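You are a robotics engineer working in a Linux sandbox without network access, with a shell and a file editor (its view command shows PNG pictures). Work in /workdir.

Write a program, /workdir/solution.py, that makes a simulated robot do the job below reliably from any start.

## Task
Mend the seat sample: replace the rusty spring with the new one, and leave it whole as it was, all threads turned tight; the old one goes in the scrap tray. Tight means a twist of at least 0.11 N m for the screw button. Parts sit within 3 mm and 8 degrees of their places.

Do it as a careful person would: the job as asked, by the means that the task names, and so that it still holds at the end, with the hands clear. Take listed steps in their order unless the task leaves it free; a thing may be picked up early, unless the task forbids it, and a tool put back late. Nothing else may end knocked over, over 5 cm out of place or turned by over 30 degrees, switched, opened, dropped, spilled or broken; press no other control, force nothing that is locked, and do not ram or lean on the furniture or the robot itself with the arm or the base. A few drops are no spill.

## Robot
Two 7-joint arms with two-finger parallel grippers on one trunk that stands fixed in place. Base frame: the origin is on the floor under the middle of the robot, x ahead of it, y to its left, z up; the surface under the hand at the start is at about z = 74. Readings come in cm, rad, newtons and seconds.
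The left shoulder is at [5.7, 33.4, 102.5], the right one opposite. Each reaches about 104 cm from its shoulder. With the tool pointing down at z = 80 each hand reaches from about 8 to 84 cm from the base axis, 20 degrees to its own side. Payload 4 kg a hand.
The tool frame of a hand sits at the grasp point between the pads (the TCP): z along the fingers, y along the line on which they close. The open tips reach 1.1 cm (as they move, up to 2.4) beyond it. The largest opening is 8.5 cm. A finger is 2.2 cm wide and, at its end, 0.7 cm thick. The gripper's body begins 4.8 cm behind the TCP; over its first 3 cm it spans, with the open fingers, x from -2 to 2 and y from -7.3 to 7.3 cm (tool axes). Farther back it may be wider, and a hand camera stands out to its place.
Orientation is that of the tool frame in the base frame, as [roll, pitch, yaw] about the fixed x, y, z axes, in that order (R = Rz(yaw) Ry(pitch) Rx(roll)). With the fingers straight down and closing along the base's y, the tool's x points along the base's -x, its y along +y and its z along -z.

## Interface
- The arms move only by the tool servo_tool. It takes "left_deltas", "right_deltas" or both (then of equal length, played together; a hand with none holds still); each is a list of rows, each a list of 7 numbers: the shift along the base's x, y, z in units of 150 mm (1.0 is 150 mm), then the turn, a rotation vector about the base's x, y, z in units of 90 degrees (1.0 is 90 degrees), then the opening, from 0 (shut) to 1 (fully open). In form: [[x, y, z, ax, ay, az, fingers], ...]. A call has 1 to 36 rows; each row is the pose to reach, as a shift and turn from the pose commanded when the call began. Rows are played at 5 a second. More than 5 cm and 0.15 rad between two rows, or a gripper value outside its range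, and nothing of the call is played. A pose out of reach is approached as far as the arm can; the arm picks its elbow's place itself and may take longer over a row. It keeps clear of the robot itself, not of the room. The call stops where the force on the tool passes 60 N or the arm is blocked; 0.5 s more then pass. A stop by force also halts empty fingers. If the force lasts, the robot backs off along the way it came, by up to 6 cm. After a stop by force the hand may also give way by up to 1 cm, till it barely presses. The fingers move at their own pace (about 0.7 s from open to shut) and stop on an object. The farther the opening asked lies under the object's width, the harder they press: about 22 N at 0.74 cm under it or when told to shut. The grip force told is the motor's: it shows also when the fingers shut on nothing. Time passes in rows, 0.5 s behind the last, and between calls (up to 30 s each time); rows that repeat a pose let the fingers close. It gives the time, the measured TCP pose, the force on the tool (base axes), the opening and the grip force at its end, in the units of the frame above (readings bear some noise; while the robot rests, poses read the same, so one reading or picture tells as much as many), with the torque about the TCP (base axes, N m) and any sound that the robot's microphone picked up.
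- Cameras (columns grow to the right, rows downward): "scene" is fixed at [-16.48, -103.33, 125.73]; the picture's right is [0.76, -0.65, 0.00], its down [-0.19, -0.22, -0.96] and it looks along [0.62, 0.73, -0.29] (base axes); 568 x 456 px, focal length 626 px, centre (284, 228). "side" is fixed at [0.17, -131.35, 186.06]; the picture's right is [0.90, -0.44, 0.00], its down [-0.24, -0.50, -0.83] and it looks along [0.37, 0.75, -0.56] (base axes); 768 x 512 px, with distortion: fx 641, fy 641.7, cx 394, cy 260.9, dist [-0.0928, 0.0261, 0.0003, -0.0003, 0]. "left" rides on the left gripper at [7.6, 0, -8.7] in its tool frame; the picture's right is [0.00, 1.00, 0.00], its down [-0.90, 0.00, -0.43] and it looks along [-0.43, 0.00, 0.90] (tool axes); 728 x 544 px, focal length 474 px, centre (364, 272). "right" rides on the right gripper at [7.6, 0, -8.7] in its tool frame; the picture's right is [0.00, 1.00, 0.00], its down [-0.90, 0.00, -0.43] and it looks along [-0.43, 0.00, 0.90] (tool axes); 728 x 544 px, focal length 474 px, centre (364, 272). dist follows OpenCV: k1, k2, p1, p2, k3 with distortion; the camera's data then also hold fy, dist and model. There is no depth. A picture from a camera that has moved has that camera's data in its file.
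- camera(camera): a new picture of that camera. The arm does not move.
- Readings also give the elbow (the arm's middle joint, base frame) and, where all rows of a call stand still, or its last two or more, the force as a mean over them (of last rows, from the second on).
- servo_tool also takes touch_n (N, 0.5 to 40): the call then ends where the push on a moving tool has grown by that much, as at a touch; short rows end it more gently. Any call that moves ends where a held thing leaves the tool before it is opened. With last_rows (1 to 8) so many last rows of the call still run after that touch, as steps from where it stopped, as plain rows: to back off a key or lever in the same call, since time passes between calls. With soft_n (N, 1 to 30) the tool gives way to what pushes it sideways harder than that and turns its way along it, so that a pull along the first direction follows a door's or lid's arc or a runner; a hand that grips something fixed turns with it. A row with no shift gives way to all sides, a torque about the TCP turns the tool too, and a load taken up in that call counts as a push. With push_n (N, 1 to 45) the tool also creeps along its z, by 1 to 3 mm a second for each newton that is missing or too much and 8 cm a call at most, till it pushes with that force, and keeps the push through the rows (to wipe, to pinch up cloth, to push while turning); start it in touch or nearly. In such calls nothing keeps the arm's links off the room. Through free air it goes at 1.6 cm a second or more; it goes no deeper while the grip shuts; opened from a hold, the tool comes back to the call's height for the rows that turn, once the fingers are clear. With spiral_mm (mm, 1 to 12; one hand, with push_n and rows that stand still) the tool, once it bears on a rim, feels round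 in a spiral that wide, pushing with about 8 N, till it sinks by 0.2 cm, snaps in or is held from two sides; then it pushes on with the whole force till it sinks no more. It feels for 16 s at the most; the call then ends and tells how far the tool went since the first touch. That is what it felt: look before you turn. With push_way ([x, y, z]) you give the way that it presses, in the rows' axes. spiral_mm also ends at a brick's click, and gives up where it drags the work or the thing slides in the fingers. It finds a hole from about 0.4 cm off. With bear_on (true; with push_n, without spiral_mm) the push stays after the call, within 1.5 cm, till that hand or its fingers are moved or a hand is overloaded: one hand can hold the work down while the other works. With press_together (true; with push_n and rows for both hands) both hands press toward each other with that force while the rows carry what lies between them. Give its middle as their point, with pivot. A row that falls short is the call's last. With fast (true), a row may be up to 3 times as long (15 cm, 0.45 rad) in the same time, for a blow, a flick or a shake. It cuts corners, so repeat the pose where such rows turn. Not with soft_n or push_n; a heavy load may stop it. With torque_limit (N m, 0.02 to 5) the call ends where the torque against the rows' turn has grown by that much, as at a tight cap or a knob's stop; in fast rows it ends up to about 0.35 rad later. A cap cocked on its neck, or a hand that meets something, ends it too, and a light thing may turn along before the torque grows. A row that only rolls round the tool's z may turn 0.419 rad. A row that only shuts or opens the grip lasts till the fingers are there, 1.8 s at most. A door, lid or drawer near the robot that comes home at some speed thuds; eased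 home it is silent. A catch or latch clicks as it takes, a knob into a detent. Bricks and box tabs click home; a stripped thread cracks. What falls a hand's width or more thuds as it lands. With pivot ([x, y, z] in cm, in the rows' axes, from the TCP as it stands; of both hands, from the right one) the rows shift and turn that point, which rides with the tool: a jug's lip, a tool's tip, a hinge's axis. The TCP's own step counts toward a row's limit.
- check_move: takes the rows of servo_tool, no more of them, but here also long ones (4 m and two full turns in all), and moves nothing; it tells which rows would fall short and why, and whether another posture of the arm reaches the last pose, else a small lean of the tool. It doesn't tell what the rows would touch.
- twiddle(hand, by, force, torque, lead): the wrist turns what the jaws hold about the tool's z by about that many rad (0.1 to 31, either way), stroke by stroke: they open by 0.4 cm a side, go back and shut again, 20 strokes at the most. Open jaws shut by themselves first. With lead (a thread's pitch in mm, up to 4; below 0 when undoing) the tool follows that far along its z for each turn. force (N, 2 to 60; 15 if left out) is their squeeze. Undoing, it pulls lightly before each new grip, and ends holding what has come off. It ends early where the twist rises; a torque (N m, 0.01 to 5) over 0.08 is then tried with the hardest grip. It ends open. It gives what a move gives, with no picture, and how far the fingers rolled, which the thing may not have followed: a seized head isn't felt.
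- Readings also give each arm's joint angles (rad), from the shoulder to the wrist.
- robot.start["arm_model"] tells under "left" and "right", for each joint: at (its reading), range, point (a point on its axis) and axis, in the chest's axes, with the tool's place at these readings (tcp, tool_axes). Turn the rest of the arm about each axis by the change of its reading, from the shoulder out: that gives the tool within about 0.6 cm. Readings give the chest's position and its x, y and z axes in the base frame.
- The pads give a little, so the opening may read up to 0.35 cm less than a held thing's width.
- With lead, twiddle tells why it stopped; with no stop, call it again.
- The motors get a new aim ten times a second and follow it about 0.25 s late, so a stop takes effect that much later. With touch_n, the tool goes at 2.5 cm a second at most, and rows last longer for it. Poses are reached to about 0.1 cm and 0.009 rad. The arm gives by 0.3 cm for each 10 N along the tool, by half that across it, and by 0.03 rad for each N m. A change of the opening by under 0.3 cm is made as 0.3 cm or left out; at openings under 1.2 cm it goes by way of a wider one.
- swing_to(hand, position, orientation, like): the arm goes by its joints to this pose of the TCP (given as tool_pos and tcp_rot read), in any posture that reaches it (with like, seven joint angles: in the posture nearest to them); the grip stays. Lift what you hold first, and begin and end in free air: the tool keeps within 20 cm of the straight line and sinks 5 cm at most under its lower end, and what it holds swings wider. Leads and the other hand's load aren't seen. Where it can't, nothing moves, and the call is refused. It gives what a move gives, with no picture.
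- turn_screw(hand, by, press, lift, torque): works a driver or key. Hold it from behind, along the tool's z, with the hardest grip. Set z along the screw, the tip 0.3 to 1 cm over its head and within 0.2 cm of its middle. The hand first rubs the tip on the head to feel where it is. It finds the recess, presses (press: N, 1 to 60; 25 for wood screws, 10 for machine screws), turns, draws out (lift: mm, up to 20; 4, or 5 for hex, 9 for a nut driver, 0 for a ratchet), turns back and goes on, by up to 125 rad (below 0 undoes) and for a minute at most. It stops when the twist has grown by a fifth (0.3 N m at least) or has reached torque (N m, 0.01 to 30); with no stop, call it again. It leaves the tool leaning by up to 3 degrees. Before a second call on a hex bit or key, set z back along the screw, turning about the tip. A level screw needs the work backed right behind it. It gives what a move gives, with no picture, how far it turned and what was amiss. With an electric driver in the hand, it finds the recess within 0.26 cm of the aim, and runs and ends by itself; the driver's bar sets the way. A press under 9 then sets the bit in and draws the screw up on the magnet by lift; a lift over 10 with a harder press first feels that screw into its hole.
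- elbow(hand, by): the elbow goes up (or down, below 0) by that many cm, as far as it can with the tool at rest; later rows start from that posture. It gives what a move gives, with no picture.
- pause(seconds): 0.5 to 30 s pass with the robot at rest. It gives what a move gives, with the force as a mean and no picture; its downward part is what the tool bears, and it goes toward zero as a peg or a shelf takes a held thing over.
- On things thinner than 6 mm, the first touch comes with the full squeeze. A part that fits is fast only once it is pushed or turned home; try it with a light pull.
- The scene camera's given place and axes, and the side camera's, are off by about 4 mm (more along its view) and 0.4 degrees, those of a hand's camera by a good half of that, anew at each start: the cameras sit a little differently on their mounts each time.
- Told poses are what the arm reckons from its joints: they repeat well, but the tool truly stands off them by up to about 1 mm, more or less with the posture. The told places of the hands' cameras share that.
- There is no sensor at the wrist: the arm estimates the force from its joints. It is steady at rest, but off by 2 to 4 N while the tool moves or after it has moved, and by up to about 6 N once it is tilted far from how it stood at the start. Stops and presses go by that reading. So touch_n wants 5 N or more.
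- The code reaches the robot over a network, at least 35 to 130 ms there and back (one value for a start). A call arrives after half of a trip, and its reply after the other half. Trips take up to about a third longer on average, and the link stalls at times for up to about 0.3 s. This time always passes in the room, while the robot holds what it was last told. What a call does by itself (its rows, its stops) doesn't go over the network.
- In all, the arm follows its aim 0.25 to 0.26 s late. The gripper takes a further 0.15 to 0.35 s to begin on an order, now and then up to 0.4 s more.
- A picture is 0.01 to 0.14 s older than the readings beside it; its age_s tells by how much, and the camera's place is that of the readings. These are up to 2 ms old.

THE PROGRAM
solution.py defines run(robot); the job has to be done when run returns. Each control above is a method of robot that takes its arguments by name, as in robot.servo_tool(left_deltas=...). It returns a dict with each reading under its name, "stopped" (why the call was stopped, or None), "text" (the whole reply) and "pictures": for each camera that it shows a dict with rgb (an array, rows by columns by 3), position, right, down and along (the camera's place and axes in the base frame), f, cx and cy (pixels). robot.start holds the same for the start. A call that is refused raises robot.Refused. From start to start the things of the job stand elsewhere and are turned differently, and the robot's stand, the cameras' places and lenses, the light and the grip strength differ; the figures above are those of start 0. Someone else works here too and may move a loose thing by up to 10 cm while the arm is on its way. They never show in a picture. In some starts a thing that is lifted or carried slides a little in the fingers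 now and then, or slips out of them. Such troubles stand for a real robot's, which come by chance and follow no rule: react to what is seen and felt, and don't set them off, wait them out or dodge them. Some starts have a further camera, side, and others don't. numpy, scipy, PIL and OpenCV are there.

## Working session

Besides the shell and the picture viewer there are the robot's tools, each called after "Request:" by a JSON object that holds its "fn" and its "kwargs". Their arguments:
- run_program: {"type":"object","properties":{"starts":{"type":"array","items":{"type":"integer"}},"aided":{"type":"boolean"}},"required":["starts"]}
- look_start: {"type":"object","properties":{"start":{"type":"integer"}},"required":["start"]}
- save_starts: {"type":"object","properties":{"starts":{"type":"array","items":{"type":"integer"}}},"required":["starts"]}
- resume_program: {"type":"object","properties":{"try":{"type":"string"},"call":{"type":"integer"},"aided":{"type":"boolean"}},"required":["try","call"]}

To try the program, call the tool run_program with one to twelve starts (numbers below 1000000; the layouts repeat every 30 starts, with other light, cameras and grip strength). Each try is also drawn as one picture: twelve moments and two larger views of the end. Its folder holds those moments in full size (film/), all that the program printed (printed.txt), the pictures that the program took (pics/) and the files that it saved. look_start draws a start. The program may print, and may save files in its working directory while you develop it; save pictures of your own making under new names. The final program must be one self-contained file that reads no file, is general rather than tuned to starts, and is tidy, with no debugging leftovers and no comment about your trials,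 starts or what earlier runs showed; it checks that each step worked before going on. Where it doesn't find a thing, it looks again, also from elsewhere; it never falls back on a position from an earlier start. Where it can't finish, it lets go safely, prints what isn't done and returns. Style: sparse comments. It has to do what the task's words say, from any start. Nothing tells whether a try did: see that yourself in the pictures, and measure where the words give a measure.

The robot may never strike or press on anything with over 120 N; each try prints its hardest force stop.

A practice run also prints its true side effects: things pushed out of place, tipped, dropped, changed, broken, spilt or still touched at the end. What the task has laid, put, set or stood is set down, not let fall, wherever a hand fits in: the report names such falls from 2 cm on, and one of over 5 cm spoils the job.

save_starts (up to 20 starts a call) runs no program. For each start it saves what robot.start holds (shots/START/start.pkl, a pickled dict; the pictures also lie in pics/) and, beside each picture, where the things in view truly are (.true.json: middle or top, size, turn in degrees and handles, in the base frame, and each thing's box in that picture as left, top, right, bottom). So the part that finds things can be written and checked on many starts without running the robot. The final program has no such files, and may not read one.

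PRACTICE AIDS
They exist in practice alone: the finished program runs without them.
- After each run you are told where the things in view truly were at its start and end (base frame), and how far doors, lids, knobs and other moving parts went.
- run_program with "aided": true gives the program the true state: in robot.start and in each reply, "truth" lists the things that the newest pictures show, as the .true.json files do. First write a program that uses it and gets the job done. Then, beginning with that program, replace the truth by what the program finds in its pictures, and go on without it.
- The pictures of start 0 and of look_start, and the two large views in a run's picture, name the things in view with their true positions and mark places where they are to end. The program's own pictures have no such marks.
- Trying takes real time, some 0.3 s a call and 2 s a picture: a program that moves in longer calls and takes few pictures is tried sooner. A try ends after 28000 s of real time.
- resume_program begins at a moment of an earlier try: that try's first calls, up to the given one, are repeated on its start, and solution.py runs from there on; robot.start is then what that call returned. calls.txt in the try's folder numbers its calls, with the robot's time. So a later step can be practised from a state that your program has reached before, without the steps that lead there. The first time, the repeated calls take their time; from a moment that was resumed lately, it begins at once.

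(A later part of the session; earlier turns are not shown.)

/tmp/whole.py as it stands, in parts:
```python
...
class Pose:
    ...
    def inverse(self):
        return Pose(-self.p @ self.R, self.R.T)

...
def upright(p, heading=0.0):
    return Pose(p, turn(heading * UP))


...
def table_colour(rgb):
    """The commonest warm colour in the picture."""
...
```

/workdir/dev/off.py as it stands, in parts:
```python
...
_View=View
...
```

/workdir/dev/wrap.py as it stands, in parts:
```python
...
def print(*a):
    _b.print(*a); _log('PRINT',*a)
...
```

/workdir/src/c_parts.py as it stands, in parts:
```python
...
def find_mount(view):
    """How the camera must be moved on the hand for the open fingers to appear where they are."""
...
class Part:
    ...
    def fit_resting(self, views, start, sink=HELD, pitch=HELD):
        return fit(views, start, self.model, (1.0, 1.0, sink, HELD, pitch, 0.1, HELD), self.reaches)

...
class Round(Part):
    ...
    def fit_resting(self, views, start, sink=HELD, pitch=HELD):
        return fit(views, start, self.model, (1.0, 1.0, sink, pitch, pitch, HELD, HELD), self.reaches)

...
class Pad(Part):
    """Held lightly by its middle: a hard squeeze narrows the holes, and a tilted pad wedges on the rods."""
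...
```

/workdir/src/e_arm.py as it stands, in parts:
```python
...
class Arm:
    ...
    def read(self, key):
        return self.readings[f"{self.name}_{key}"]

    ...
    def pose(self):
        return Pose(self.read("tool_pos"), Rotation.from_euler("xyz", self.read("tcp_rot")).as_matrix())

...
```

View /tmp/s1.png

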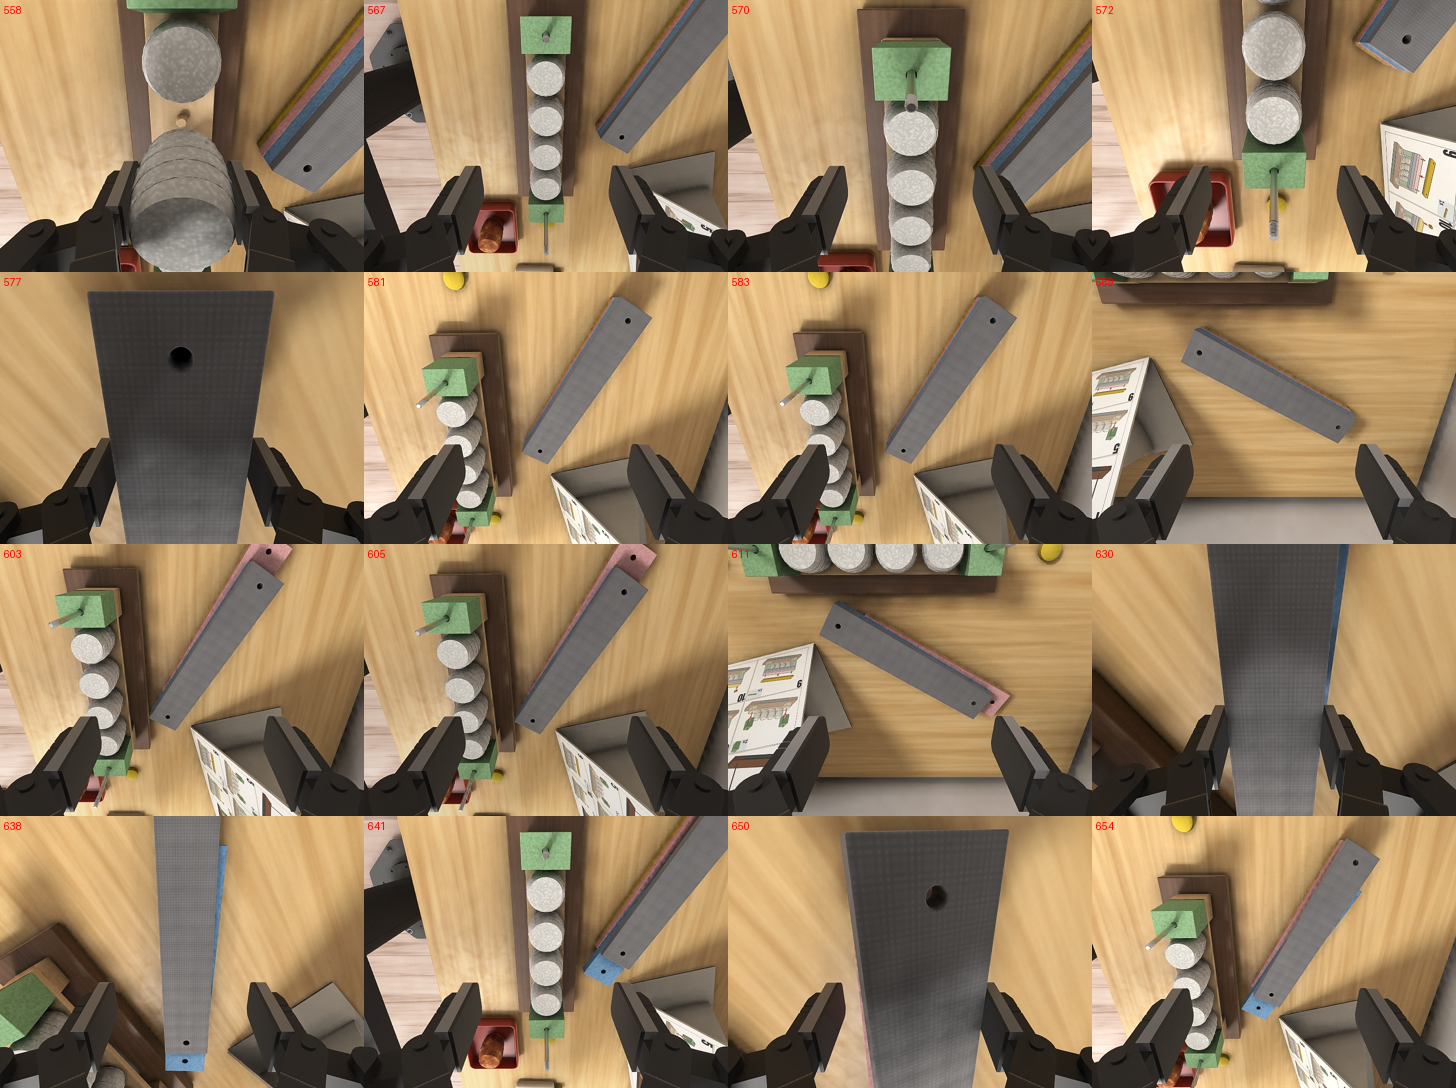

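View /tmp/s2.png

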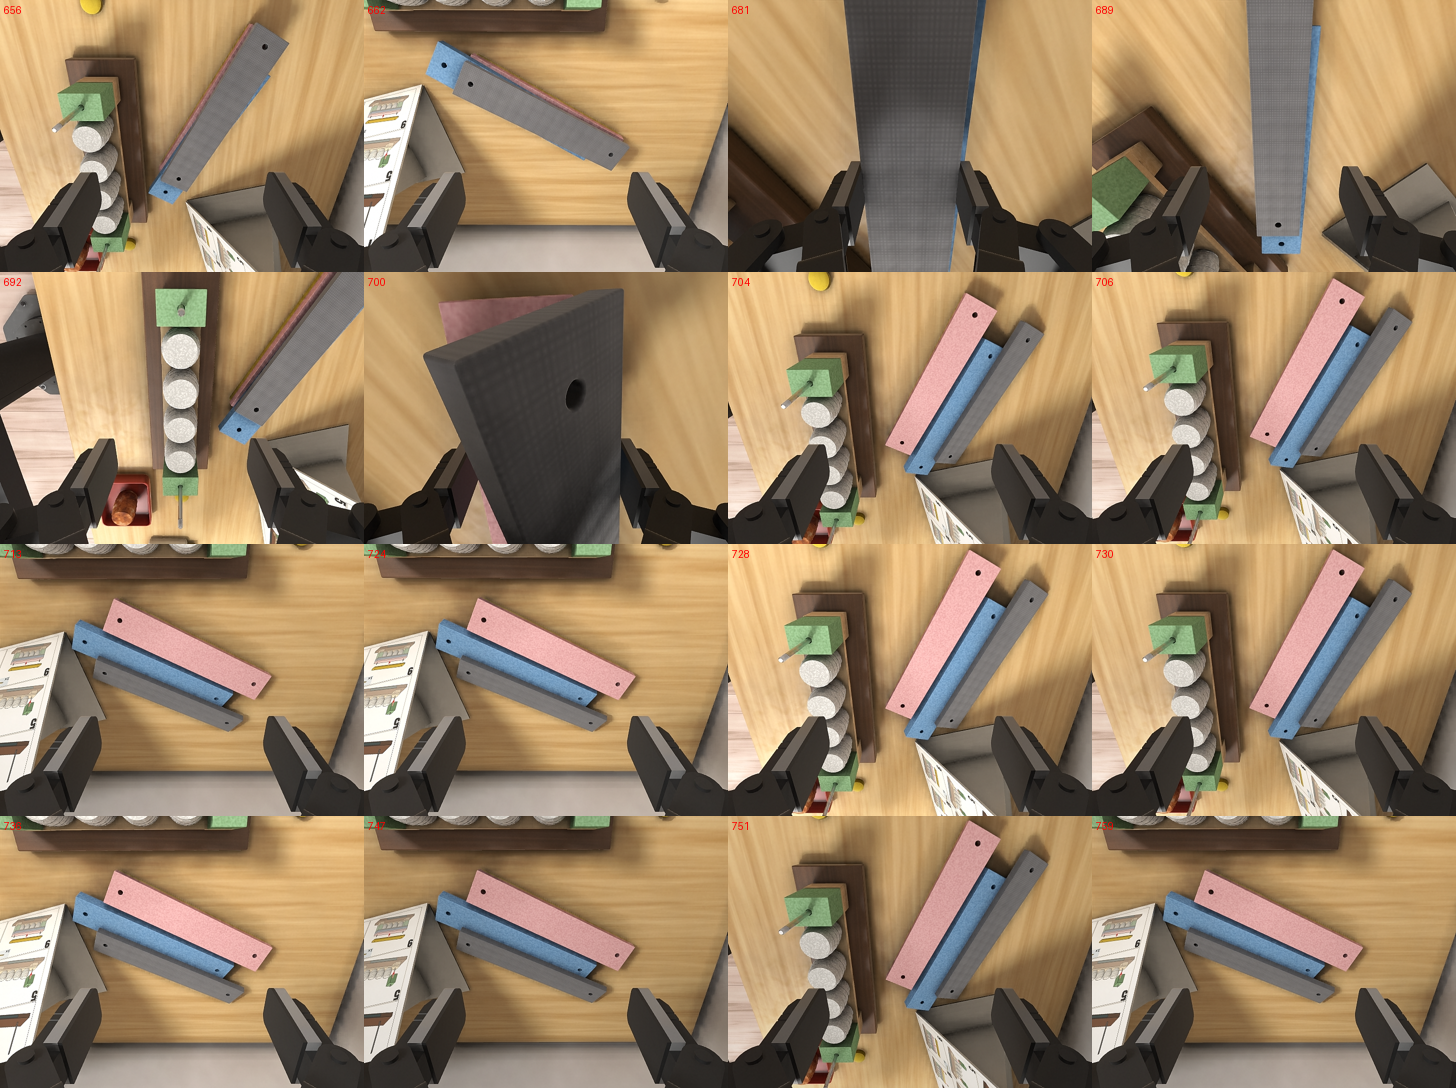

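```bash
cd /workdir && python3 - <<'E'
import json
for n in [502,511,572,577,581,589,603,630,638,645,650,681,689,696,700]:
    d=json.load(open(f'runs/041_start163/pics/{n:03d}_left.json'))
    print(n,{k:[round(x,2) for x in d[k]] for k in ('position','along','right')})
E
grep -n "peek" src/*.py; ls src; cat src/e_*.py
```

```text
502 {'position': [77.77, 23.64, 92.25], 'along': [-0.21, -0.37, -0.9], 'right': [0.87, -0.5, 0.0]}
511 {'position': [78.7, 26.3, 102.45], 'along': [-0.21, -0.37, -0.9], 'right': [0.87, -0.5, 0.0]}
572 {'position': [55.52, 7.3, 103.45], 'along': [-0.0, -0.43, -0.9], 'right': [1.0, 0.0, -0.0]}
577 {'position': [81.4, 29.8, 87.77], 'along': [-0.22, -0.37, -0.9], 'right': [0.87, -0.5, -0.0]}
581 {'position': [68.8, 31.54, 115.63], 'along': [-0.0, -0.43, -0.9], 'right': [1.0, -0.0, 0.0]}
589 {'position': [59.8, 17.24, 115.65], 'along': [0.43, -0.0, -0.9], 'right': [-0.0, 1.0, -0.0]}
603 {'position': [67.7, 26.22, 115.59], 'along': [0.0, -0.44, -0.9], 'right': [1.0, 0.0, 0.01]}
630 {'position': [77.77, 23.64, 92.26], 'along': [-0.21, -0.37, -0.9], 'right': [0.87, -0.5, 0.0]}
638 {'position': [78.7, 26.31, 102.41], 'along': [-0.21, -0.37, -0.9], 'right': [0.87, -0.49, 0.0]}
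645 {'position': [55.53, 7.2, 103.43], 'along': [-0.0, -0.43, -0.9], 'right': [1.0, -0.0, 0.0]}
650 {'position': [81.35, 29.64, 88.59], 'along': [-0.21, -0.38, -0.9], 'right': [0.87, -0.49, 0.01]}
681 {'position': [77.82, 23.62, 92.15], 'along': [-0.22, -0.37, -0.9], 'right': [0.86, -0.5, 0.0]}
689 {'position': [78.69, 26.22, 102.37], 'along': [-0.21, -0.37, -0.9], 'right': [0.86, -0.5, 0.0]}
696 {'position': [55.55, 7.33, 103.42], 'along': [0.0, -0.43, -0.9], 'right': [1.0, 0.01, -0.0]}
700 {'position': [81.44, 29.76, 87.6], 'along': [-0.21, -0.38, -0.9], 'right': [0.87, -0.5, 0.01]}
src/c_parts.py:39:    reaches, least_match, least_fallen, peek = (20, 10, 5, 3, 2), 0.6, 0.5, 10 * UP
src/c_parts.py:209:    width, peek = 5.45, np.array([7.0, 0.0, 12.5])
src/f_job.py:382:            self.travel(arm, tool + upright((0, 0, 0), before.heading)(part.peek))
src/f_job.py:431:            arm.reach(goal * pointing_down(part.grip + part.peek, 0.0))
src/f_job.py:787:            peek = tool * Pose((-4, 0, -PEEK - 5))
src/f_job.py:788:            self.travel(arm, Pose(arm.drawn_in(peek.p), peek.R))
a_geom.py
b_see.py
c_parts.py
d_map.py
e_arm.py
f_job.py


class Setback(Exception):
    """A step went wrong; it may work when it is tried again."""


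UPPER_ARM, FOREARM, ARM_FOLDED, ARM_SPAN, WRIST_RANGE = 42.1, 31.4, 30.0, 72.7, 2.8
FULLY_OPEN, GUARD = 8.5, 12.0


class Arm:
    def __init__(self, robot, name, readings, table):
        self.robot, self.name, self.readings, self.table = robot, name, readings, table
        self.side = 1 if name == "left" else -1
        chest = Pose(readings["chest position"], np.transpose(readings["chest axes"]))
        self.shoulder = chest(readings["arm_model"][name]["point"][1])
        self.opening = min(self.width, FULLY_OPEN)
        self.mount, self.wood = None, None
        self.load, self.hold = None, None
        self.aim = self.pose

    def read(self, key):
        return self.readings[f"{self.name}_{key}"]

    @property
    def width(self):
        return self.read("gripper_width")

    @property
    def pose(self):
        return Pose(self.read("tool_pos"), Rotation.from_euler("xyz", self.read("tcp_rot")).as_matrix())

    @property
    def heading(self):
        """The tool's heading, counted so that it does not wrap within the wrist's range."""
        rough = self.bearing(self.pose.p) - self.side * self.read("joint angles")[6]
        return rough + wrap(self.pose.heading - rough)

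    def bearing(self, p):
        return np.arctan2(p[..., 1] - self.shoulder[1], p[..., 0] - self.shoulder[0])

    def slack(self, p):
        """How much reach is left with the tool pointing down at p."""
        return ARM_SPAN - np.linalg.norm(p + HAND_LENGTH * UP - self.shoulder, axis=-1)

    def reaches(self, tool):
        """Whether the tool gets there; leaning, it needs a bent wrist, or else the elbow swings out."""
        wrist = tool((0, 0, -HAND_LENGTH))
        span, bearing = np.linalg.norm(wrist - self.shoulder, axis=-1), self.bearing(wrist)
        fold = np.arccos(np.clip((span ** 2 + FOREARM ** 2 - UPPER_ARM ** 2) / (2 * span * FOREARM), -1, 1))
        way = complex(*tool.R[:2, 2]) * np.exp(-1j * bearing)
        bend = np.arcsin((wrist[..., 2] - self.shoulder[2]) / span) - fold - np.arctan2(tool.R[2, 2], way.real)
        return ((ARM_FOLDED < span) & (span < ARM_SPAN) & (self.slack(tool.p) > 0)
                & (np.abs(wrap(tool.heading - bearing)) < WRIST_RANGE)
                & (wrap(bend) > min(0.13, tool.tilt) + np.maximum(0, -self.side * way.imag)))

    def roll_to(self, tool):
        bearing = self.bearing(tool.p)
        return bearing + wrap(tool.heading - bearing) - self.heading

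    def drawn_in(self, p):
        """The nearest point at the same height that the tool can reach and turn in with ease."""
        p = self.table.off_wall(p)
        out = (p - self.shoulder) * (1, 1, 0)
        most = np.sqrt(ARM_SPAN ** 2 - (p[2] + HAND_LENGTH - self.shoulder[2]) ** 2)
        return p + out * (np.clip(np.linalg.norm(out), ARM_FOLDED + 4, most) / np.linalg.norm(out) - 1)

    def lowered(self, p):
        """The highest point at or under p that the tool can reach, off the wall."""
        p = self.table.off_wall(p)
        out = min(np.linalg.norm((p - self.shoulder)[:2]), ARM_SPAN)
        most = self.shoulder[2] - HAND_LENGTH + np.sqrt(ARM_SPAN ** 2 - out ** 2)
        return np.r_[p[:2], min(p[2], most)]

    def call(self, control, **arguments):
        reply = getattr(self.robot, control)(**arguments)
        self.readings.update(reply)
        if control in ("twiddle", "swing_to"):
            self.aim = self.pose
        return reply

    def track_aim(self, shift, vector, stopped):
        """Keeps the commanded pose, which is steadier than the measured one but must not drift from it."""
        aim, now = Pose(self.aim.p + shift, turn(vector) @ self.aim.R), self.pose
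        offset, lean = now.p - aim.p, turn_vector(now.R @ aim.R.T)
        share = 1.0 if stopped or np.linalg.norm(offset) > 0.25 or np.linalg.norm(lean) > 0.02 else 0.3
        self.aim = Pose(aim.p + share * offset, turn(share * lean) @ aim.R)

    def play(self, steps, **options):
        """Plays (shift, turn vector) pairs from the pose now commanded. True if it ran to the end."""
        rows = [[*map(float, np.r_[np.divide(shift, 15), np.divide(vector, np.pi / 2)]), self.opening / FULLY_OPEN]
                for shift, vector in steps]
        reply = self.call("servo_tool", **{f"{self.name}_deltas": rows}, **options)
        self.track_aim(*steps[-1], reply["stopped"])
        if self.load and self.read("gripper_force") < 0.3 and self.width < self.opening + 0.12:
            self.lose_load()
        return not reply["stopped"]

    def lose_load(self):
        part, self.load = self.load, None
        part.lose(self.pose * self.hold)
        raise Setback(f"the {part.name} is not in the hand")

    def follow(self, poses, **options):
        return self.play([(pose.p - self.aim.p, turn_vector(pose.R @ self.aim.R.T)) for pose in poses], **options)

    def shift(self, shift, **options):
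        return self.play([(shift, np.zeros(3))], **options)

    def swivel(self):
        """The elbow's angle and distance outward from the upright plane through shoulder and wrist."""
        to_wrist = self.pose((0, 0, -HAND_LENGTH)) - self.shoulder
        across = np.cross(UP, to_wrist) / np.linalg.norm(to_wrist[:2])
        top = np.cross(to_wrist, across) / np.linalg.norm(to_wrist)
        elbow = self.read("elbow") - self.shoulder
        return self.side * np.arctan2(elbow @ across, elbow @ top), self.side * elbow @ across

    def free_roll(self, way):
        """The elbow swings along with a roll; this much roll keeps it from swinging out to the table's end."""
        if self.side * way > 0:
            return 2 * np.pi
        to_end = self.table.end - 10 - self.read("elbow")[1]
        return np.clip(to_end / 13, 0.5, max(1.1, 1.1 - 5 * self.swivel()[0]))

    def mind_elbow(self, inward=np.pi):
        angle, distance = self.swivel()
        if distance > 3 or angle < -inward:
            self.call("elbow", hand=self.name, by=30)

    def twist(self, angle, rise=0.0, **options):
        """Rolls about the upright and rises meanwhile. True if it ran to the end with no twist building up."""
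        left, most = 1.0, 0.75 * options.get("torque_limit", np.inf)
        while left * abs(angle) > 0.01:
            share = min(left, self.free_roll(angle) / abs(angle))
            count = int(share * abs(angle) / 0.41) + 1
            ran_on = self.play([(rise * t * UP, angle * t * UP) for t in share * ramp(count)], **options)
            if not ran_on or -np.sign(angle) * self.read("torque")[2] > most:
                return False
            left -= share
            self.mind_elbow()
        return True

    def go(self, goal, step=3.5, heading=None, **options):
        """Moves in a straight line, turning to the given heading if any. True if it got there.
        Long rolls and leans are made in stages, so that the elbow can be taken in between them."""
        for _ in range(15):
            start, first = self.aim, self.heading + wrap(self.aim.heading - self.heading)
            sweep = wrap(goal.heading - first) if heading is None else heading - first
            lean = turn_vector(start.R.T @ turn(-sweep * UP) @ goal.R)
            roll, slant = abs(sweep) + 1e-3, np.linalg.norm(lean) + 1e-3
            count = 1 + int(max(np.linalg.norm(goal.p - start.p) / step, (roll + slant) / 0.125))
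            rows = int(min(36, count * min(2.8 / roll, self.free_roll(sweep) / roll, 0.35 / slant)))
            if not self.follow([Pose(start.p + t * (goal.p - start.p), turn(t * sweep * UP) @ start.R @ turn(t * lean))
                                for t in ramp(count)[:rows]], **options):
                break
            if heading is not None or rows < count:
                self.mind_elbow(inward=0.6)
            if rows >= count:
                return True
        return False

    def insist(self, goal, **options):
        """Like go, but goes on after a gentle stop while that brings it nearer, as the sense of touch can err."""
        for attempt in range(5):
            gap = np.linalg.norm(goal.p - self.pose.p)
            if self.go(goal, **options):
                return True
            hard = any(word in str(self.readings["stopped"]) for word in ("blocked", "limit"))
            if hard or attempt and np.linalg.norm(goal.p - self.pose.p) > gap - 0.4:
                break
        return False

    def reach(self, goal, **options):
        """For moves that must not meet anything."""
        if not self.insist(goal, **options):
            raise Setback(f"the {self.name} hand met something on its way")

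    def unwind(self):
        """Swings into the plain posture if the upper arm is twisted or leans back."""
        joints = self.read("joint angles")
        if joints[1] < 0.1 or abs(joints[2]) > 1:
            place = self.shoulder + (35, -10 * self.side, 11)
            bearing = float(self.bearing(place))
            self.call("swing_to", hand=self.name, position=place.tolist(),
                      orientation=[np.pi, 0.0, bearing - self.side * WRIST_RANGE],
                      like=[-self.side * bearing, 0.2, 0.0, 1.4, 0.0, 1.55, WRIST_RANGE])

    def rise(self, height):
        here = self.pose
        if here.p[2] < height - 0.5:
            above = np.r_[here.p[:2], height]
            for p in (self.lowered(above), self.drawn_in(above)):
                if p[2] > self.pose.p[2] + 0.3:
                    self.reach(Pose(p, erect(here).R))

    def travel(self, goal, height):
        """Goes up to the height, across, and down to the goal; it takes a lean only on the way down."""
        heading = self.bearing(goal.p) + np.clip(wrap(goal.heading - self.bearing(goal.p)), -2.9, 2.9)
        if np.linalg.norm((goal.p - self.pose.p)[:2]) < 0.6 and abs(heading - self.heading) < 0.03:
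            return self.reach(goal)
        goal = Pose(goal.p, turn((heading - goal.heading) * UP) @ goal.R)
        above = np.r_[goal.p[:2], max(height, goal.p[2])]
        self.rise(height)
        self.reach(erect(Pose(self.drawn_in(above), goal.R)), heading=heading)
        for stop in (erect(Pose(self.lowered(above), goal.R)), goal):
            if self.pose.p[2] > stop.p[2] + 0.3 and self.slack(stop.p) > -0.1:
                self.reach(stop)

    def fingers(self, opening):
        if abs(opening - self.opening) > 0.05:
            self.opening = opening
            self.shift(np.zeros(3))

    def let_go(self, opening):
        self.load = None
        self.fingers(opening)

    def take(self, part, tool):
        """Shuts the fingers on the part, which this tool pose grips; harder off its middle."""
        grip, width = part.pose.inverse() * tool, part.across(part.pose, tool)
        tight = max(0.0, width - part.squeeze - 0.06 * abs(grip.p[0]))
        self.fingers(tight)
        for _ in range(6):
            if not isinstance(part, Pad) or self.grips_calmly():
                break
            self.fingers(width + 0.5)
            self.fingers(tight)
        self.load, self.hold = part, part.hold(grip)

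    @property
    def awkward(self):
        """Whether the load is held at a slant or off its middle."""
        return self.hold.R[2, 2] > -0.97 or abs(self.hold.p[0]) > 2

    def grips_calmly(self):
        """Foam can flutter between the fingers, and then they do not carry it."""
        calm, widths, forces = zip(*[(self.shift(np.zeros(3)), self.width, self.read("gripper_force"))
                                     for _ in range(4)][1:])
        return all(calm) and np.ptp(widths) < 0.1 and min(forces) > max(1.2, 0.5 * max(forces))

    def look(self, past_load=True):
        reply = self.call("camera", camera=self.name)
        picture = reply["pictures"][self.name]
        if self.mount is None:
            axes = np.transpose([picture[key] for key in ("right", "down", "along")])
            self.mount = self.pose.inverse() * Pose(picture["position"], axes)
            self.wood = table_colour(picture["rgb"])
        view = View(picture, self.pose, self.width, self.mount, self.wood)
        if self.load and past_load:
            view.hide((self.pose * self.hold)(self.load.solid))
        return view

    def see_hold(self):
        """Sees how the load sits in the fingers now. Returns the view, or None if that stays unclear."""
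        view, part = self.look(past_load=False), self.load
        best = part.fit_held(view, view.tool * self.hold, self.width)
        for slip in part.slips():
            if best.match > 0.72:
                break
            slipped = part.fit_held(view, view.tool * self.hold * slip, self.width)
            if slipped.match > max(0.72, best.match + 0.15):
                best = slipped
        if best.match > 0.45:
            self.hold = view.tool.inverse() * best.pose
            return view

    def check_hold(self):
        view = self.see_hold()
        if not view:
            raise Setback(f"the {self.load.name} does not sit right in the hand")
        return view

    def tool_for(self, pose):
        """The tool pose that puts the load at this pose."""
        return pose * self.hold.inverse()

    def tool_over(self, pose):
        """Like tool_for, but higher by as much as the fingers would stand out below the load."""
        tool = self.tool_for(pose)
        return tool + shortfall(tool(hand_points(self.width)), self.load.foot(pose)) * UP

    def tug(self):
        """Pulls lightly upward and back. True if what the fingers grip held fast."""
        before = self.pose.p[2]
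        self.shift(0.3 * UP)
        fast = self.pose.p[2] - before < 0.17
        self.shift(-0.3 * UP)
        return fast
```

```bash
cd /workdir && sed -n '/^class Part/,/^class Round/p' src/c_*.py src/d_*.py
```

```text
class Part:
    """A loose thing. grip is the TCP in its frame, wide the opening to come with and squeeze how far to shut
    under its width. A part that has got away is astray from its last pose, and awry once it is found."""

    reaches, least_match, least_fallen, peek = (20, 10, 5, 3, 2), 0.6, 0.5, 10 * UP

    def __init__(self, name, colour, solid, grip=(0, 0, 0), wide=0.0, squeeze=0.75):
        self.name, self.colour, self.solid = name, colour, solid
        self.grip, self.wide, self.squeeze = np.array(grip, float), wide, squeeze
        self.height = solid[:, 2].max()
        self.middle = self.height / 2 * UP
        self.pose, self.astray, self.awry = None, None, False
        self.failed_grips = []

    def lose(self, pose):
        self.pose, self.astray, self.awry = None, pose, False

    def has_balked(self, arm, tool):
        return any(user is arm and np.linalg.norm(tool.p - other.p) < 2
                   and np.linalg.norm(turn_vector(tool.R @ other.R.T)) < 0.25 for user, other in self.failed_grips)

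    def foot(self, pose):
        return pose(self.solid)[:, 2].min()

    def across(self, pose, tool):
        """Its width between the fingers."""
        return np.ptp(pose(self.solid) @ tool.R[:, 1])

    def sits_at(self, seat):
        """Whether its anchors are at the seat's, or no higher over them than its rod or peg allows."""
        off = np.abs(seat.inverse()(self.pose(self.anchors))) - np.abs(self.anchors)
        return (np.abs(off) < (self.play, self.play, self.rise)).all()

    def standing(self, vector):
        """The pose in which it stands on the origin, turned by this vector."""
        pose = leaning(self.middle, vector)
        return pose + -self.foot(pose) * UP

    def as_held(self, hold):
        """How it stands when an upright hand sets it down."""
        return self.standing(turn_vector(pointing_down((0, 0, 0), 0.0).R @ hold.R))

    def model(self, view, pose):
        return [silhouette(view, pose, self.solid, self.colour)]

    def headings(self):
        return np.radians(np.arange(0, 180, 5))

    def fit_resting(self, views, start, sink=HELD, pitch=HELD):
        return fit(views, start, self.model, (1.0, 1.0, sink, HELD, pitch, 0.1, HELD), self.reaches)

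    def fit_between(self, view):
        return self.fit_resting([view], self.pose)


class Tray(Part):
    reaches, least_match, floor = (20, 10, 5, 3), 0.4, 0.4
    walls = [wall * (side, side, 1) for side in (1, -1)
             for wall in (box((4.8, 5.25), (-6.45, 6.45), (0, 2.7)), box((-5.25, 5.25), (6.0, 6.45), (0, 2.7)))]
    walls.append(box((-5, 5), (-6, 6), (0, floor)))

    def __init__(self):
        corners = box((-4.1, 4.1), (-5.3, 5.3), (0,))[:, None] + lathe([(0, 1.15), (2.7, 1.15)], 16)
        super().__init__("scrap tray", "red", corners.reshape(-1, 3))

    def holds(self, part):
        return (np.abs(self.pose.inverse()(part.pose(part.middle))) < (4.0, 5.0, 4.5)).all()


class Round(Part):
```

```bash
cd /workdir && sed -n 200,262p src/c_parts.py; grep -n "HAND_LENGTH" src/a_geom.py src/c_parts.py src/d_map.py | head -3; cat dev/ed.py; sed -n 1,40p dev/off.py
```

```text
    def __init__(self, name, end):
        dome = [(1.72 - 0.715 * t * t, 1.55 * t) for t in (1, 0.92, 0.8, 0.6, 0.4, 0.2)]
        super().__init__(name, "yellow", lathe([(0, 1.55)] + dome), (0, 0, 2.65), 4.6, 0.9)
        self.end, self.turns = end, THREAD_TURNS


class Pad(Part):
    """Held lightly by its middle: a hard squeeze narrows the holes, and a tilted pad wedges on the rods."""

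    width, peek = 5.45, np.array([7.0, 0.0, 12.5])
    guesses, seeds, tumble, slant_doubt, depth_doubt = 8, 8, (1, 1, 1, 0.3, 0.1, 0.1, HELD), 0.0, 1.3
    attitudes = [(roll, 0, 0) for roll in (0.5, -0.5, 1.0, -1.0, np.pi / 2)] + [(0, 0.25, 0), (0, -0.25, 0)]

    def __init__(self, name, colour, level, height, rounding=0.03):
        super().__init__(name, colour, rounded_box(29.6, self.width, height, rounding), (0, 0, 2.35), 7.0)
        self.level, self.rise = level, ROD_TOP + 0.6 - level
        self.anchors, self.play = box((ROD_AT, -ROD_AT), (0,), (0,)), 0.6

    def grips(self, pose):
        """Tool poses to take it with, each with a cost that grows toward its ends and with a roll against it."""
        roll, pitch, heading = Rotation.from_matrix(pose.R).as_euler("xyz")
        for lean in {0.0, *np.clip(roll, (-0.3, -0.6), (0.3, 0.6))} if abs(roll) < 1.1 else {0.0}:
            frame = upright(pose(self.middle), heading) * pitched(np.clip(pitch, -0.5, 0.5)) * rolled(lean)
            depth = -self.foot(frame.inverse() * pose * Pose(R=np.diag([0, 1, 1])))
            for x in (0, 4, -4, 8, -8, 11, -11, 13.3, -13.3):
                place = frame.inverse()(pose(self.middle + (x, 0, 0))) + max(self.grip[2] - depth, depth - 1.6) * UP
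                yield frame * pointing_down(place, 0.0), 0.6 * abs(x) + 4 * abs(roll - lean)

    def touches(self, pose, end):
        """Tool poses for shut fingertips that move it toward this end, whether they press on it, and a cost.
        Pressed on, only a flat pad comes along well; else they push against its other end."""
        flat, tool = np.cos(pose.tilt), pointing_down(finger_reach(0) * UP, 0.0)
        for aside, roll in box((0, 1.5, -1.5), (0, 0.25, -0.25, 0.5, -0.5)):
            front, back = pose(self.middle + box((13.3 * end, -16.6 * end), (aside * flat,), (0,)))
            cost = 2 * abs(roll) + 0.5 * abs(aside)
            pushing = upright(back - 0.9 * UP, pose.heading) * rolled(roll) * tool
            yield pushing + shortfall(pushing(hand_points(0.0)), self.foot(pose) + 0.15) * UP, False, cost + 1
            top = upright(front + min(self.height / 2 / flat, 2.7) * UP, pose.heading)
            for lean in (0, 0.3, 0.6):
                yield top * pitched(end * lean) * rolled(roll) * tool, True, cost + 2 * lean + 12 * min(pose.tilt, 0.5)

    def hold(self, grip):
        return grip.inverse()

    def best_stand(self, hold):
        """Let go on an edge, it lies down by itself; one that stands on its side is tipped, and falls that way."""
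        roll = np.arctan2(hold.R[1, 2], -hold.R[2, 2])
        if abs(roll) > 1.1:
            return self.standing((0.72 * roll, 0, 0)) + (0, -np.copysign(2, roll), 0)
        return self.standing((roll * (abs(roll) > 0.15), 0, 0))

    def likeliest(self, view, pose):
        """It is the same whichever way round it lies, and its outline shows a roll only roughly.
        One that leans steeply counts as standing on its side, as the fingers will set it so."""
        roll, pitch, heading = Rotation.from_matrix(pose.R).as_euler("xyz")
        roll = wrap(2 * roll) / 2
        roll = np.copysign(np.pi / 2, roll) if abs(roll) > 0.85 else roll * (abs(roll) > 0.25)
        angles = roll, pitch * (abs(pitch) > 0.03), heading
        pose = Pose(pose(self.middle), Rotation.from_euler("xyz", angles).as_matrix())
        return pose * upright(-self.middle, np.pi * (np.cos(heading - 0.5) < 0))

    def fit_resting(self, views, start, sink=HELD, pitch=HELD):
        spread = (1.0, 1.0, sink, HELD, pitch, 0.1, 0.01 if sink == HELD else HELD)
src/a_geom.py:14:HAND_LENGTH, HAND_RADIUS = 31.0, 10.6
src/a_geom.py:102:    return np.concatenate([half, half * (1, -1, 1), lathe([(-21, 5.5), (-HAND_LENGTH, 8)], 8)])
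def sub(f,a,b):
    f='/workdir/src/'+f; s=open(f).read(); assert s.count(a)==1,(f,a[:60],s.count(a)); open(f,'w').write(s.replace(a,b))
def between(f,a,b,new):
    f='/workdir/src/'+f; s=open(f).read(); assert s.count(a)==1,(f,a[:60],s.count(a)); i=s.index(a); j=s.index(b,i+1) if b else len(s); open(f,'w').write(s[:i]+new+s[j:])
A,B,C,D,E,F='a_geom.py','b_see.py','c_parts.py','d_map.py','e_arm.py','f_job.py'
import pickle,json,glob,sys,os
src=''.join(open(f).read() for f in sorted(glob.glob('/workdir/src/[a-y]_*.py')))
open('/tmp/whole.py','w').write(src)
exec(compile(src,'/tmp/whole.py','exec'))
np.set_printoptions(precision=3,suppress=True,linewidth=200)
_View=View
def View(p,tool,w,mount,wood):
    if np.linalg.norm(mount.p)<2: mount=mount*tool.inverse()*Pose(p['position'],np.transpose([p[k] for k in('right','down','along')]))
    return _View(p,tool,w,mount,wood)
def toolof(r,h): return Pose(r[h+'_tool_pos'],Rotation.from_euler('xyz',r[h+'_tcp_rot']).as_matrix())
def startview(s,h,mount=Pose()):
    st=pickle.load(open(f'/workdir/shots/{s}/start.pkl','rb')); p=st['pictures'][h]
    return View(p,toolof(st,h),st[h+'_gripper_width'],mount,table_colour(p['rgb']))
def starttruth(s):
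    T=[]
    for c in('left','right','scene','side'):
        f=f'/workdir/shots/{s}/pics/000_{c}.true.json'
        if os.path.exists(f):
            for t in json.load(open(f))['things']:
                if not any(u['name']==t['name'] and u['centre']==t['centre'] for u in T): T.append(t)
    return T
def oldview(path,s,mount=Pose(),h='left'):
    p=pickle.load(open('/workdir/runs/'+path+'.pkl','rb')); st=pickle.load(open(f'/workdir/shots/{s}/start.pkl','rb'))
    v=View(p,toolof(p['read'],h),p['read'][h+'_gripper_width'],mount,table_colour(st['pictures'][h]['rgb'])); v.truth=p['truth']; v.read=p['read']
    return v
def canvas(v,s=1,gamma=1): return cv2.resize((255*(v.rgb[...,::-1]/255)**gamma).astype(np.uint8),None,fx=s,fy=s,interpolation=cv2.INTER_CUBIC)
def dots(im,uv,s=1,c=(0,0,255),r=1):
    for u in uv:
        if abs(u).max()<3000: cv2.circle(im,tuple(np.round(((u+.5)*s-.5)*16).astype(int)),int(r*16),c,-1,cv2.LINE_AA,4)
def overlay(v,pose,model,s=1,im=None,c=(0,0,255),gamma=1,nar=0):
    im=canvas(v,s,gamma) if im is None else im
    pose=pose*Pose(R=np.diag([1,1-nar,1]))
    for e in model(v,pose): dots(im,v.project(pose(e.points)),s,c)
    return im
def grid(ims,cols,out='/tmp/m.png',scale=1):
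    h=max(i.shape[0] for i in ims);w=max(i.shape[1] for i in ims)
    M=np.zeros((-(-len(ims)//cols)*h,cols*w,3),np.uint8)
    for k,i in enumerate(ims): M[k//cols*h:k//cols*h+i.shape[0],k%cols*w:k%cols*w+i.shape[1]]=i
    cv2.imwrite(out,cv2.resize(M,None,fx=scale,fy=scale,interpolation=cv2.INTER_AREA))
def around(im,v,X,r,s):
```

```bash
cd /workdir && python3 - <<'E'
import json,glob,re,numpy as np
sh=np.array([5.7,33.4,102.5])
for run in sorted(glob.glob('runs/041_*')+glob.glob('runs/036_*')+glob.glob('runs/031_*')):
    out=[]
    for f in sorted(glob.glob(run+'/pics/*_left.json')):
        d=json.load(open(f))
        if 'position' not in d: continue
        p,a,r=map(np.array,(d['position'],d['along'],d['right']))
        if abs(a[2]+0.9)>0.02: continue
        x=np.cross(r,[0,0,-1]); tcp=p-7.6*x+np.array([0,0,-8.7])
        slack=72.7-np.linalg.norm(tcp+[0,0,28.1]-sh)
        if slack<1.6 and tcp[2]<97: out.append((f.split('/')[-1][:3],round(tcp[2],1),round(slack,1)))
    if out: print(run,out)
E
```

```text
runs/031_start134 [('431', np.float64(93.1), np.float64(0.9))]
runs/031_start136 [('428', np.float64(93.2), np.float64(0.7))]
runs/031_start137 [('469', np.float64(93.1), np.float64(0.8))]
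runs/031_start138 [('236', np.float64(94.8), np.float64(1.1)), ('270', np.float64(88.9), np.float64(-0.6)), ('277', np.float64(94.9), np.float64(1.0)), ('320', np.float64(91.1), np.float64(-0.7)), ('327', np.float64(94.7), np.float64(1.1)), ('388', np.float64(94.8), np.float64(1.0)), ('434', np.float64(94.0), np.float64(-0.3)), ('442', np.float64(94.8), np.float64(1.2)), ('456', np.float64(93.2), np.float64(0.8)), ('461', np.float64(81.8), np.float64(1.5)), ('469', np.float64(95.1), np.float64(0.8)), ('498', np.float64(94.8), np.float64(1.1)), ('558', np.float64(94.0), np.float64(-0.9)), ('565', np.float64(94.8), np.float64(1.1)), ('629', np.float64(94.8), np.float64(1.1)), ('677', np.float64(92.4), np.float64(-0.4)), ('684', np.float64(94.8), np.float64(1.1)), ('732', np.float64(92.3), np.float64(-0.4)), ('740', np.float64(94.9), np.float64(1.1)), ('792', np.float64(95.0), np.float64(1.1)), ('838', np.float64(94.8), np.float64(1.0)), ('879', np.float64(94.8), np.float64(1.1))]
runs/031_start139 [('435', np.float64(93.1), np.float64(0.7))]
runs/031_start142 [('524', np.float64(94.4), np.float64(1.3))]
runs/031_start143 [('223', np.float64(89.1), np.float64(1.0)), ('435', np.float64(93.2), np.float64(0.8)), ('748', np.float64(86.7), np.float64(1.5))]
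runs/031_start144 [('368', np.float64(92.3), np.float64(1.6)), ('422', np.float64(93.9), np.float64(1.1)), ('444', np.float64(93.2), np.float64(0.9)), ('490', np.float64(94.0), np.float64(0.9)), ('548', np.float64(92.2), np.float64(1.6))]
runs/036_start145 [('407', np.float64(94.0), np.float64(1.6)), ('428', np.float64(93.0), np.float64(0.7)), ('475', np.float64(94.0), np.float64(1.5))]
runs/036_start146 [('409', np.float64(94.1), np.float64(1.1)), ('431', np.float64(93.1), np.float64(0.7)), ('477', np.float64(94.0), np.float64(1.1))]
runs/036_start147 [('118', np.float64(89.3), np.float64(0.6)), ('716', np.float64(86.7), np.float64(1.1))]
runs/036_start149 [('421', np.float64(93.2), np.float64(0.8))]
runs/036_start150 [('417', np.float64(93.2), np.float64(0.7))]
runs/036_start151 [('406', np.float64(94.1), np.float64(1.2)), ('428', np.float64(93.1), np.float64(0.9)), ('475', np.float64(94.1), np.float64(1.3))]
runs/036_start153 [('437', np.float64(93.1), np.float64(0.8))]
runs/036_start154 [('426', np.float64(93.1), np.float64(0.7))]
runs/036_start156 [('438', np.float64(87.7), np.float64(1.1))]
runs/041_start159 [('562', np.float64(93.0), np.float64(0.7))]
runs/041_start160 [('314', np.float64(94.7), np.float64(1.3)), ('354', np.float64(94.7), np.float64(1.2)), ('402', np.float64(94.7), np.float64(1.3)), ('450', np.float64(94.7), np.float64(1.3)), ('504', np.float64(94.7), np.float64(1.3)), ('518', np.float64(93.1), np.float64(0.9)), ('531', np.float64(95.0), np.float64(1.0)), ('560', np.float64(94.7), np.float64(1.3)), ('630', np.float64(94.6), np.float64(1.2)), ('704', np.float64(94.6), np.float64(1.3)), ('758', np.float64(94.6), np.float64(1.3)), ('809', np.float64(94.6), np.float64(1.3)), ('855', np.float64(94.7), np.float64(1.2)), ('896', np.float64(94.7), np.float64(1.2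))]
runs/041_start162 [('505', np.float64(93.9), np.float64(1.5)), ('527', np.float64(93.1), np.float64(0.8)), ('574', np.float64(94.0), np.float64(1.3))]
runs/041_start163 [('367', np.float64(88.7), np.float64(-0.7)), ('411', np.float64(90.7), np.float64(-0.6)), ('460', np.float64(92.2), np.float64(-0.5)), ('511', np.float64(93.8), np.float64(-0.4)), ('577', np.float64(79.1), np.float64(-0.1)), ('638', np.float64(93.7), np.float64(-0.5)), ('650', np.float64(79.9), np.float64(-0.2)), ('689', np.float64(93.7), np.float64(-0.4)), ('700', np.float64(78.9), np.float64(-0.1))]
runs/041_start164 [('498', np.float64(94.0), np.float64(1.6)), ('520', np.float64(93.1), np.float64(0.6))]
runs/041_start166 [('582', np.float64(93.1), np.float64(0.8))]
runs/041_start167 [('578', np.float64(93.1), np.float64(0.5))]
runs/041_start168 [('309', np.float64(94.9), np.float64(1.1)), ('350', np.float64(94.7), np.float64(1.2)), ('395', np.float64(94.7), np.float64(1.3)), ('444', np.float64(94.7), np.float64(1.4)), ('495', np.float64(94.7), np.float64(1.2)), ('509', np.float64(93.1), np.float64(0.9)), ('522', np.float64(94.9), np.float64(1.0)), ('537', np.float64(94.6), np.float64(1.3)), ('591', np.float64(94.7), np.float64(1.1)), ('622', np.float64(94.7), np.float64(1.2)), ('678', np.float64(94.8), np.float64(1.4)), ('729', np.float64(94.7), np.float64(1.2)), ('778', np.float64(94.8), np.float64(1.2)), ('822', np.float64(94.7), np.float64(1.2))]
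```

```bash
cd /workdir && cat > /tmp/bias.py <<'E'
exec(open('/workdir/dev/off.py').read())
from PIL import Image
def load(run,n,corr,width,wood=None):
    d=json.load(open(f'/workdir/runs/{run}/pics/{n:03d}_left.json'))
    d['rgb']=np.array(Image.open(f'/workdir/runs/{run}/pics/{n:03d}_left.png').convert('RGB'))
    cam=Pose(d['position'],np.transpose([d[k] for k in('right','down','along')]))
    d0=json.load(open(f'/workdir/runs/{run}/pics/000_left.json'))
    a=np.arcsin(0.43); 
    m=Pose((7.6,0,-8.7),np.transpose([(0,1,0),(-np.cos(a),0,-np.sin(a)),(-np.sin(a),0,np.cos(a))]))
    tool=cam*m.inverse()
    return _View(d,tool,width,corr*m,wood if wood is not None else table_colour(d['rgb']))
run='041_start163'
print(json.load(open(f'/workdir/runs/{run}/pics/511_left.json')))
v0=load(run,1,Pose(),8.53); corr=find_mount(v0) or find_mount(load(run,2,Pose(),8.53)); print(corr.p)
wood=table_colour(v0.rgb.astype(np.uint8))
pads=[Pad("felt pad", "dark grey", 12.2, 1.2), Pad("firm foam pad", "blue", 13.4, 1.8),Pad("soft foam pad", "pink", 15.2, 1.6), Pad("cover pad", "yellow", 16.8, 1.8, 0.56)]
for n,pad,lev in((367,pads[3],0),(411,pads[2],1.8),(460,pads[1],3.4),(511,pads[0],5.2)):
    v=load(run,n,corr,7.0,wood)
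    for dz in (-0.1,0,0.1):
        f=pad.fit_resting([v],upright((72.8,17.6,74+lev+dz),1.047))
        print(n,dz,f.pose.p,round(f.pose.heading,4),round(f.sure,2),round(f.seen,2), upright((72.8,17.6,0),1.047).inverse()(f.pose.p)[:2])
E
python3 /tmp/bias.py; grep -n "ROD_AT\|ROD_TOP\|HOLE" src/c_parts.py | head; sed -n 262,300p src/c_parts.py
```

```text
{'position': [78.7, 26.3, 102.45], 'right': [0.8657, -0.5006, 0.0024], 'down': [-0.4537, -0.7826, 0.4263], 'along': [-0.2115, -0.3701, -0.9045], 'f': 474.0, 'cx': 364.0, 'cy': 272.0, 'age_s': 0.105}
[-0.042 -0.019  0.023]
367 -0.1 [73.993 16.793 73.9  ] 1.0509 0.98 1.0 [-0.103 -1.437]
367 0 [74.05  16.895 74.   ] 1.0509 0.94 0.9 [ 0.015 -1.435]
367 0.1 [74.113 17.007 74.1  ] 1.0508 0.93 0.89 [ 0.143 -1.434]
411 -0.1 [72.817 17.575 75.7  ] 1.0488 0.02 0.86 [-0.014 -0.028]
411 0 [72.85  17.696 75.8  ] 1.0535 0.02 0.86 [0.108 0.005]
411 0.1 [72.927 17.792 75.9  ] 1.0483 0.02 0.85 [ 0.23  -0.014]
460 -0.1 [72.98 17.64 77.3 ] 1.0493 0.03 0.83 [ 0.125 -0.135]
460 0 [73.03  17.748 77.4  ] 1.0491 0.04 0.83 [ 0.243 -0.125]
460 0.1 [73.081 17.855 77.5  ] 1.0491 0.03 0.82 [ 0.362 -0.116]
511 -0.1 [72.589 17.88  79.1  ] 1.0483 0.11 0.81 [0.137 0.323]
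511 0 [72.869 17.833 79.2  ] 1.093 0.05 0.81 [0.236 0.057]
511 0.1 [72.999 17.889 79.3  ] 1.0949 0.05 0.81 [ 0.35  -0.028]
215:        self.level, self.rise = level, ROD_TOP + 0.6 - level
216:        self.anchors, self.play = box((ROD_AT, -ROD_AT), (0,), (0,)), 0.6
283:ROD_AT, ROD_SHOULDER, ROD_TOP = 12.8, 18.2, 19.4
289:BLOCKS = [box((x - 1.9, x + 1.9), (-2.75, 2.75), (SLAT_TOP, 12.2)) for x in (ROD_AT, -ROD_AT)]
290:ROD = lathe([(0, 0.35), (ROD_TOP, 0.35)], 8)
        spread = (1.0, 1.0, sink, HELD, pitch, 0.1, 0.01 if sink == HELD else HELD)
        return fit(views, start, self.model, spread, self.reaches)

    def fit_between(self, view):
        return fit([view], self.pose, self.model, (HELD, 1.0, HELD, HELD, HELD, 0.1, 0.02), self.reaches)

    def slips(self):
        return [leaning(self.middle, (0, sign * angle, 0)) + sign * rise * UP for sign in (1, -1)
                for angle, rise in [(0, 0.5), (0.08, 0), (0.2, 0), (0, 1.0), (0.35, 0)]]

    def fit_held(self, view, start, opening):
        """The fingers keep it centred and straight, so only its slip and pitch are taken from the picture."""
        found = fit([view], start, self.model, (HELD, 0.1, 0.5, 0.005, 0.1, 0.02, 0.002), (32,) + self.reaches,
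                    self.middle, min(1.0, (opening - 0.05) / self.width))
        change = start.inverse() * found.pose
        found.pose = start * (leaning(self.middle, turn_vector(change.R) * (0, 1, 0))
                              + (change(self.middle) - self.middle) * UP)
        return found


# The sample, in a frame on the table under its middle.
ROD_AT, ROD_SHOULDER, ROD_TOP = 12.8, 18.2, 19.4
SLAT_TOP, PEG_TOP, COVER_TOP = 6.2, 7.1, 18.6
SLOTS = (-8.1, -2.7, 2.7, 8.1)
PITCH, THREAD_TURNS = 0.1, 6.1
BOARD = box((-18, 18), (-5, 5), (0, 2.6))
SLAT = box((-14.8, 14.8), (-2.75, 2.75), (0, SLAT_TOP))
BLOCKS = [box((x - 1.9, x + 1.9), (-2.75, 2.75), (SLAT_TOP, 12.2)) for x in (ROD_AT, -ROD_AT)]
ROD = lathe([(0, 0.35), (ROD_TOP, 0.35)], 8)


def block_model(view, pose):
    return [silhouette(view, pose, block, "green") for block in BLOCKS]


def find_rod(view, guess, covered):
    """The foot of the rod that stands within 3 mm of the guess: where its tip's outline has the most contrast."""
    tip = lathe([(COVER_TOP if covered else 18.25, 0.315), (19.0, 0.325), (19.3, 0.2)], 24)
    edges = silhouette(view, Pose(guess), tip, None, 1.5)
```

```bash
cd /workdir && sed -i 's/72.8,17.6/74.05,16.9/g' /tmp/bias.py && python3 /tmp/bias.py | tail -12; python3 - <<'E'
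import pickle,glob
st=pickle.load(open(sorted(glob.glob('/workdir/shots/*/start.pkl'))[0],'rb'))
print(st['arm_model']['left']['point'][1], st['chest position'])
E
```

```text
367 -0.1 [73.993 16.793 73.9  ] 1.0509 0.98 1.0 [-0.122 -0.004]
367 0 [74.05  16.894 74.   ] 1.0509 0.94 0.9 [-0.005 -0.003]
367 0.1 [74.112 17.005 74.1  ] 1.0508 0.9 0.89 [ 0.122 -0.002]
411 -0.1 [73.955 16.917 75.7  ] 1.0482 0.98 0.86 [-0.033  0.091]
411 0 [74.015 17.022 75.8  ] 1.0481 0.98 0.86 [0.088 0.092]
411 0.1 [74.075 17.128 75.9  ] 1.0481 0.98 0.85 [0.21  0.093]
460 -0.1 [74.031 17.051 77.3  ] 1.049 0.98 0.83 [0.121 0.092]
460 0 [74.09  17.155 77.4  ] 1.049 0.98 0.83 [0.241 0.093]
460 0.1 [74.147 17.257 77.5  ] 1.049 0.98 0.82 [0.358 0.095]
511 -0.1 [74.027 17.052 79.1  ] 1.0476 0.98 0.81 [0.12  0.096]
511 0 [74.077 17.146 79.2  ] 1.0475 0.98 0.81 [0.226 0.099]
511 0.1 [74.136 17.253 79.3  ] 1.0475 0.98 0.81 [0.348 0.102]
[5.67, 33.43, 0.0] [-0.01, -0.01, 102.48]
```

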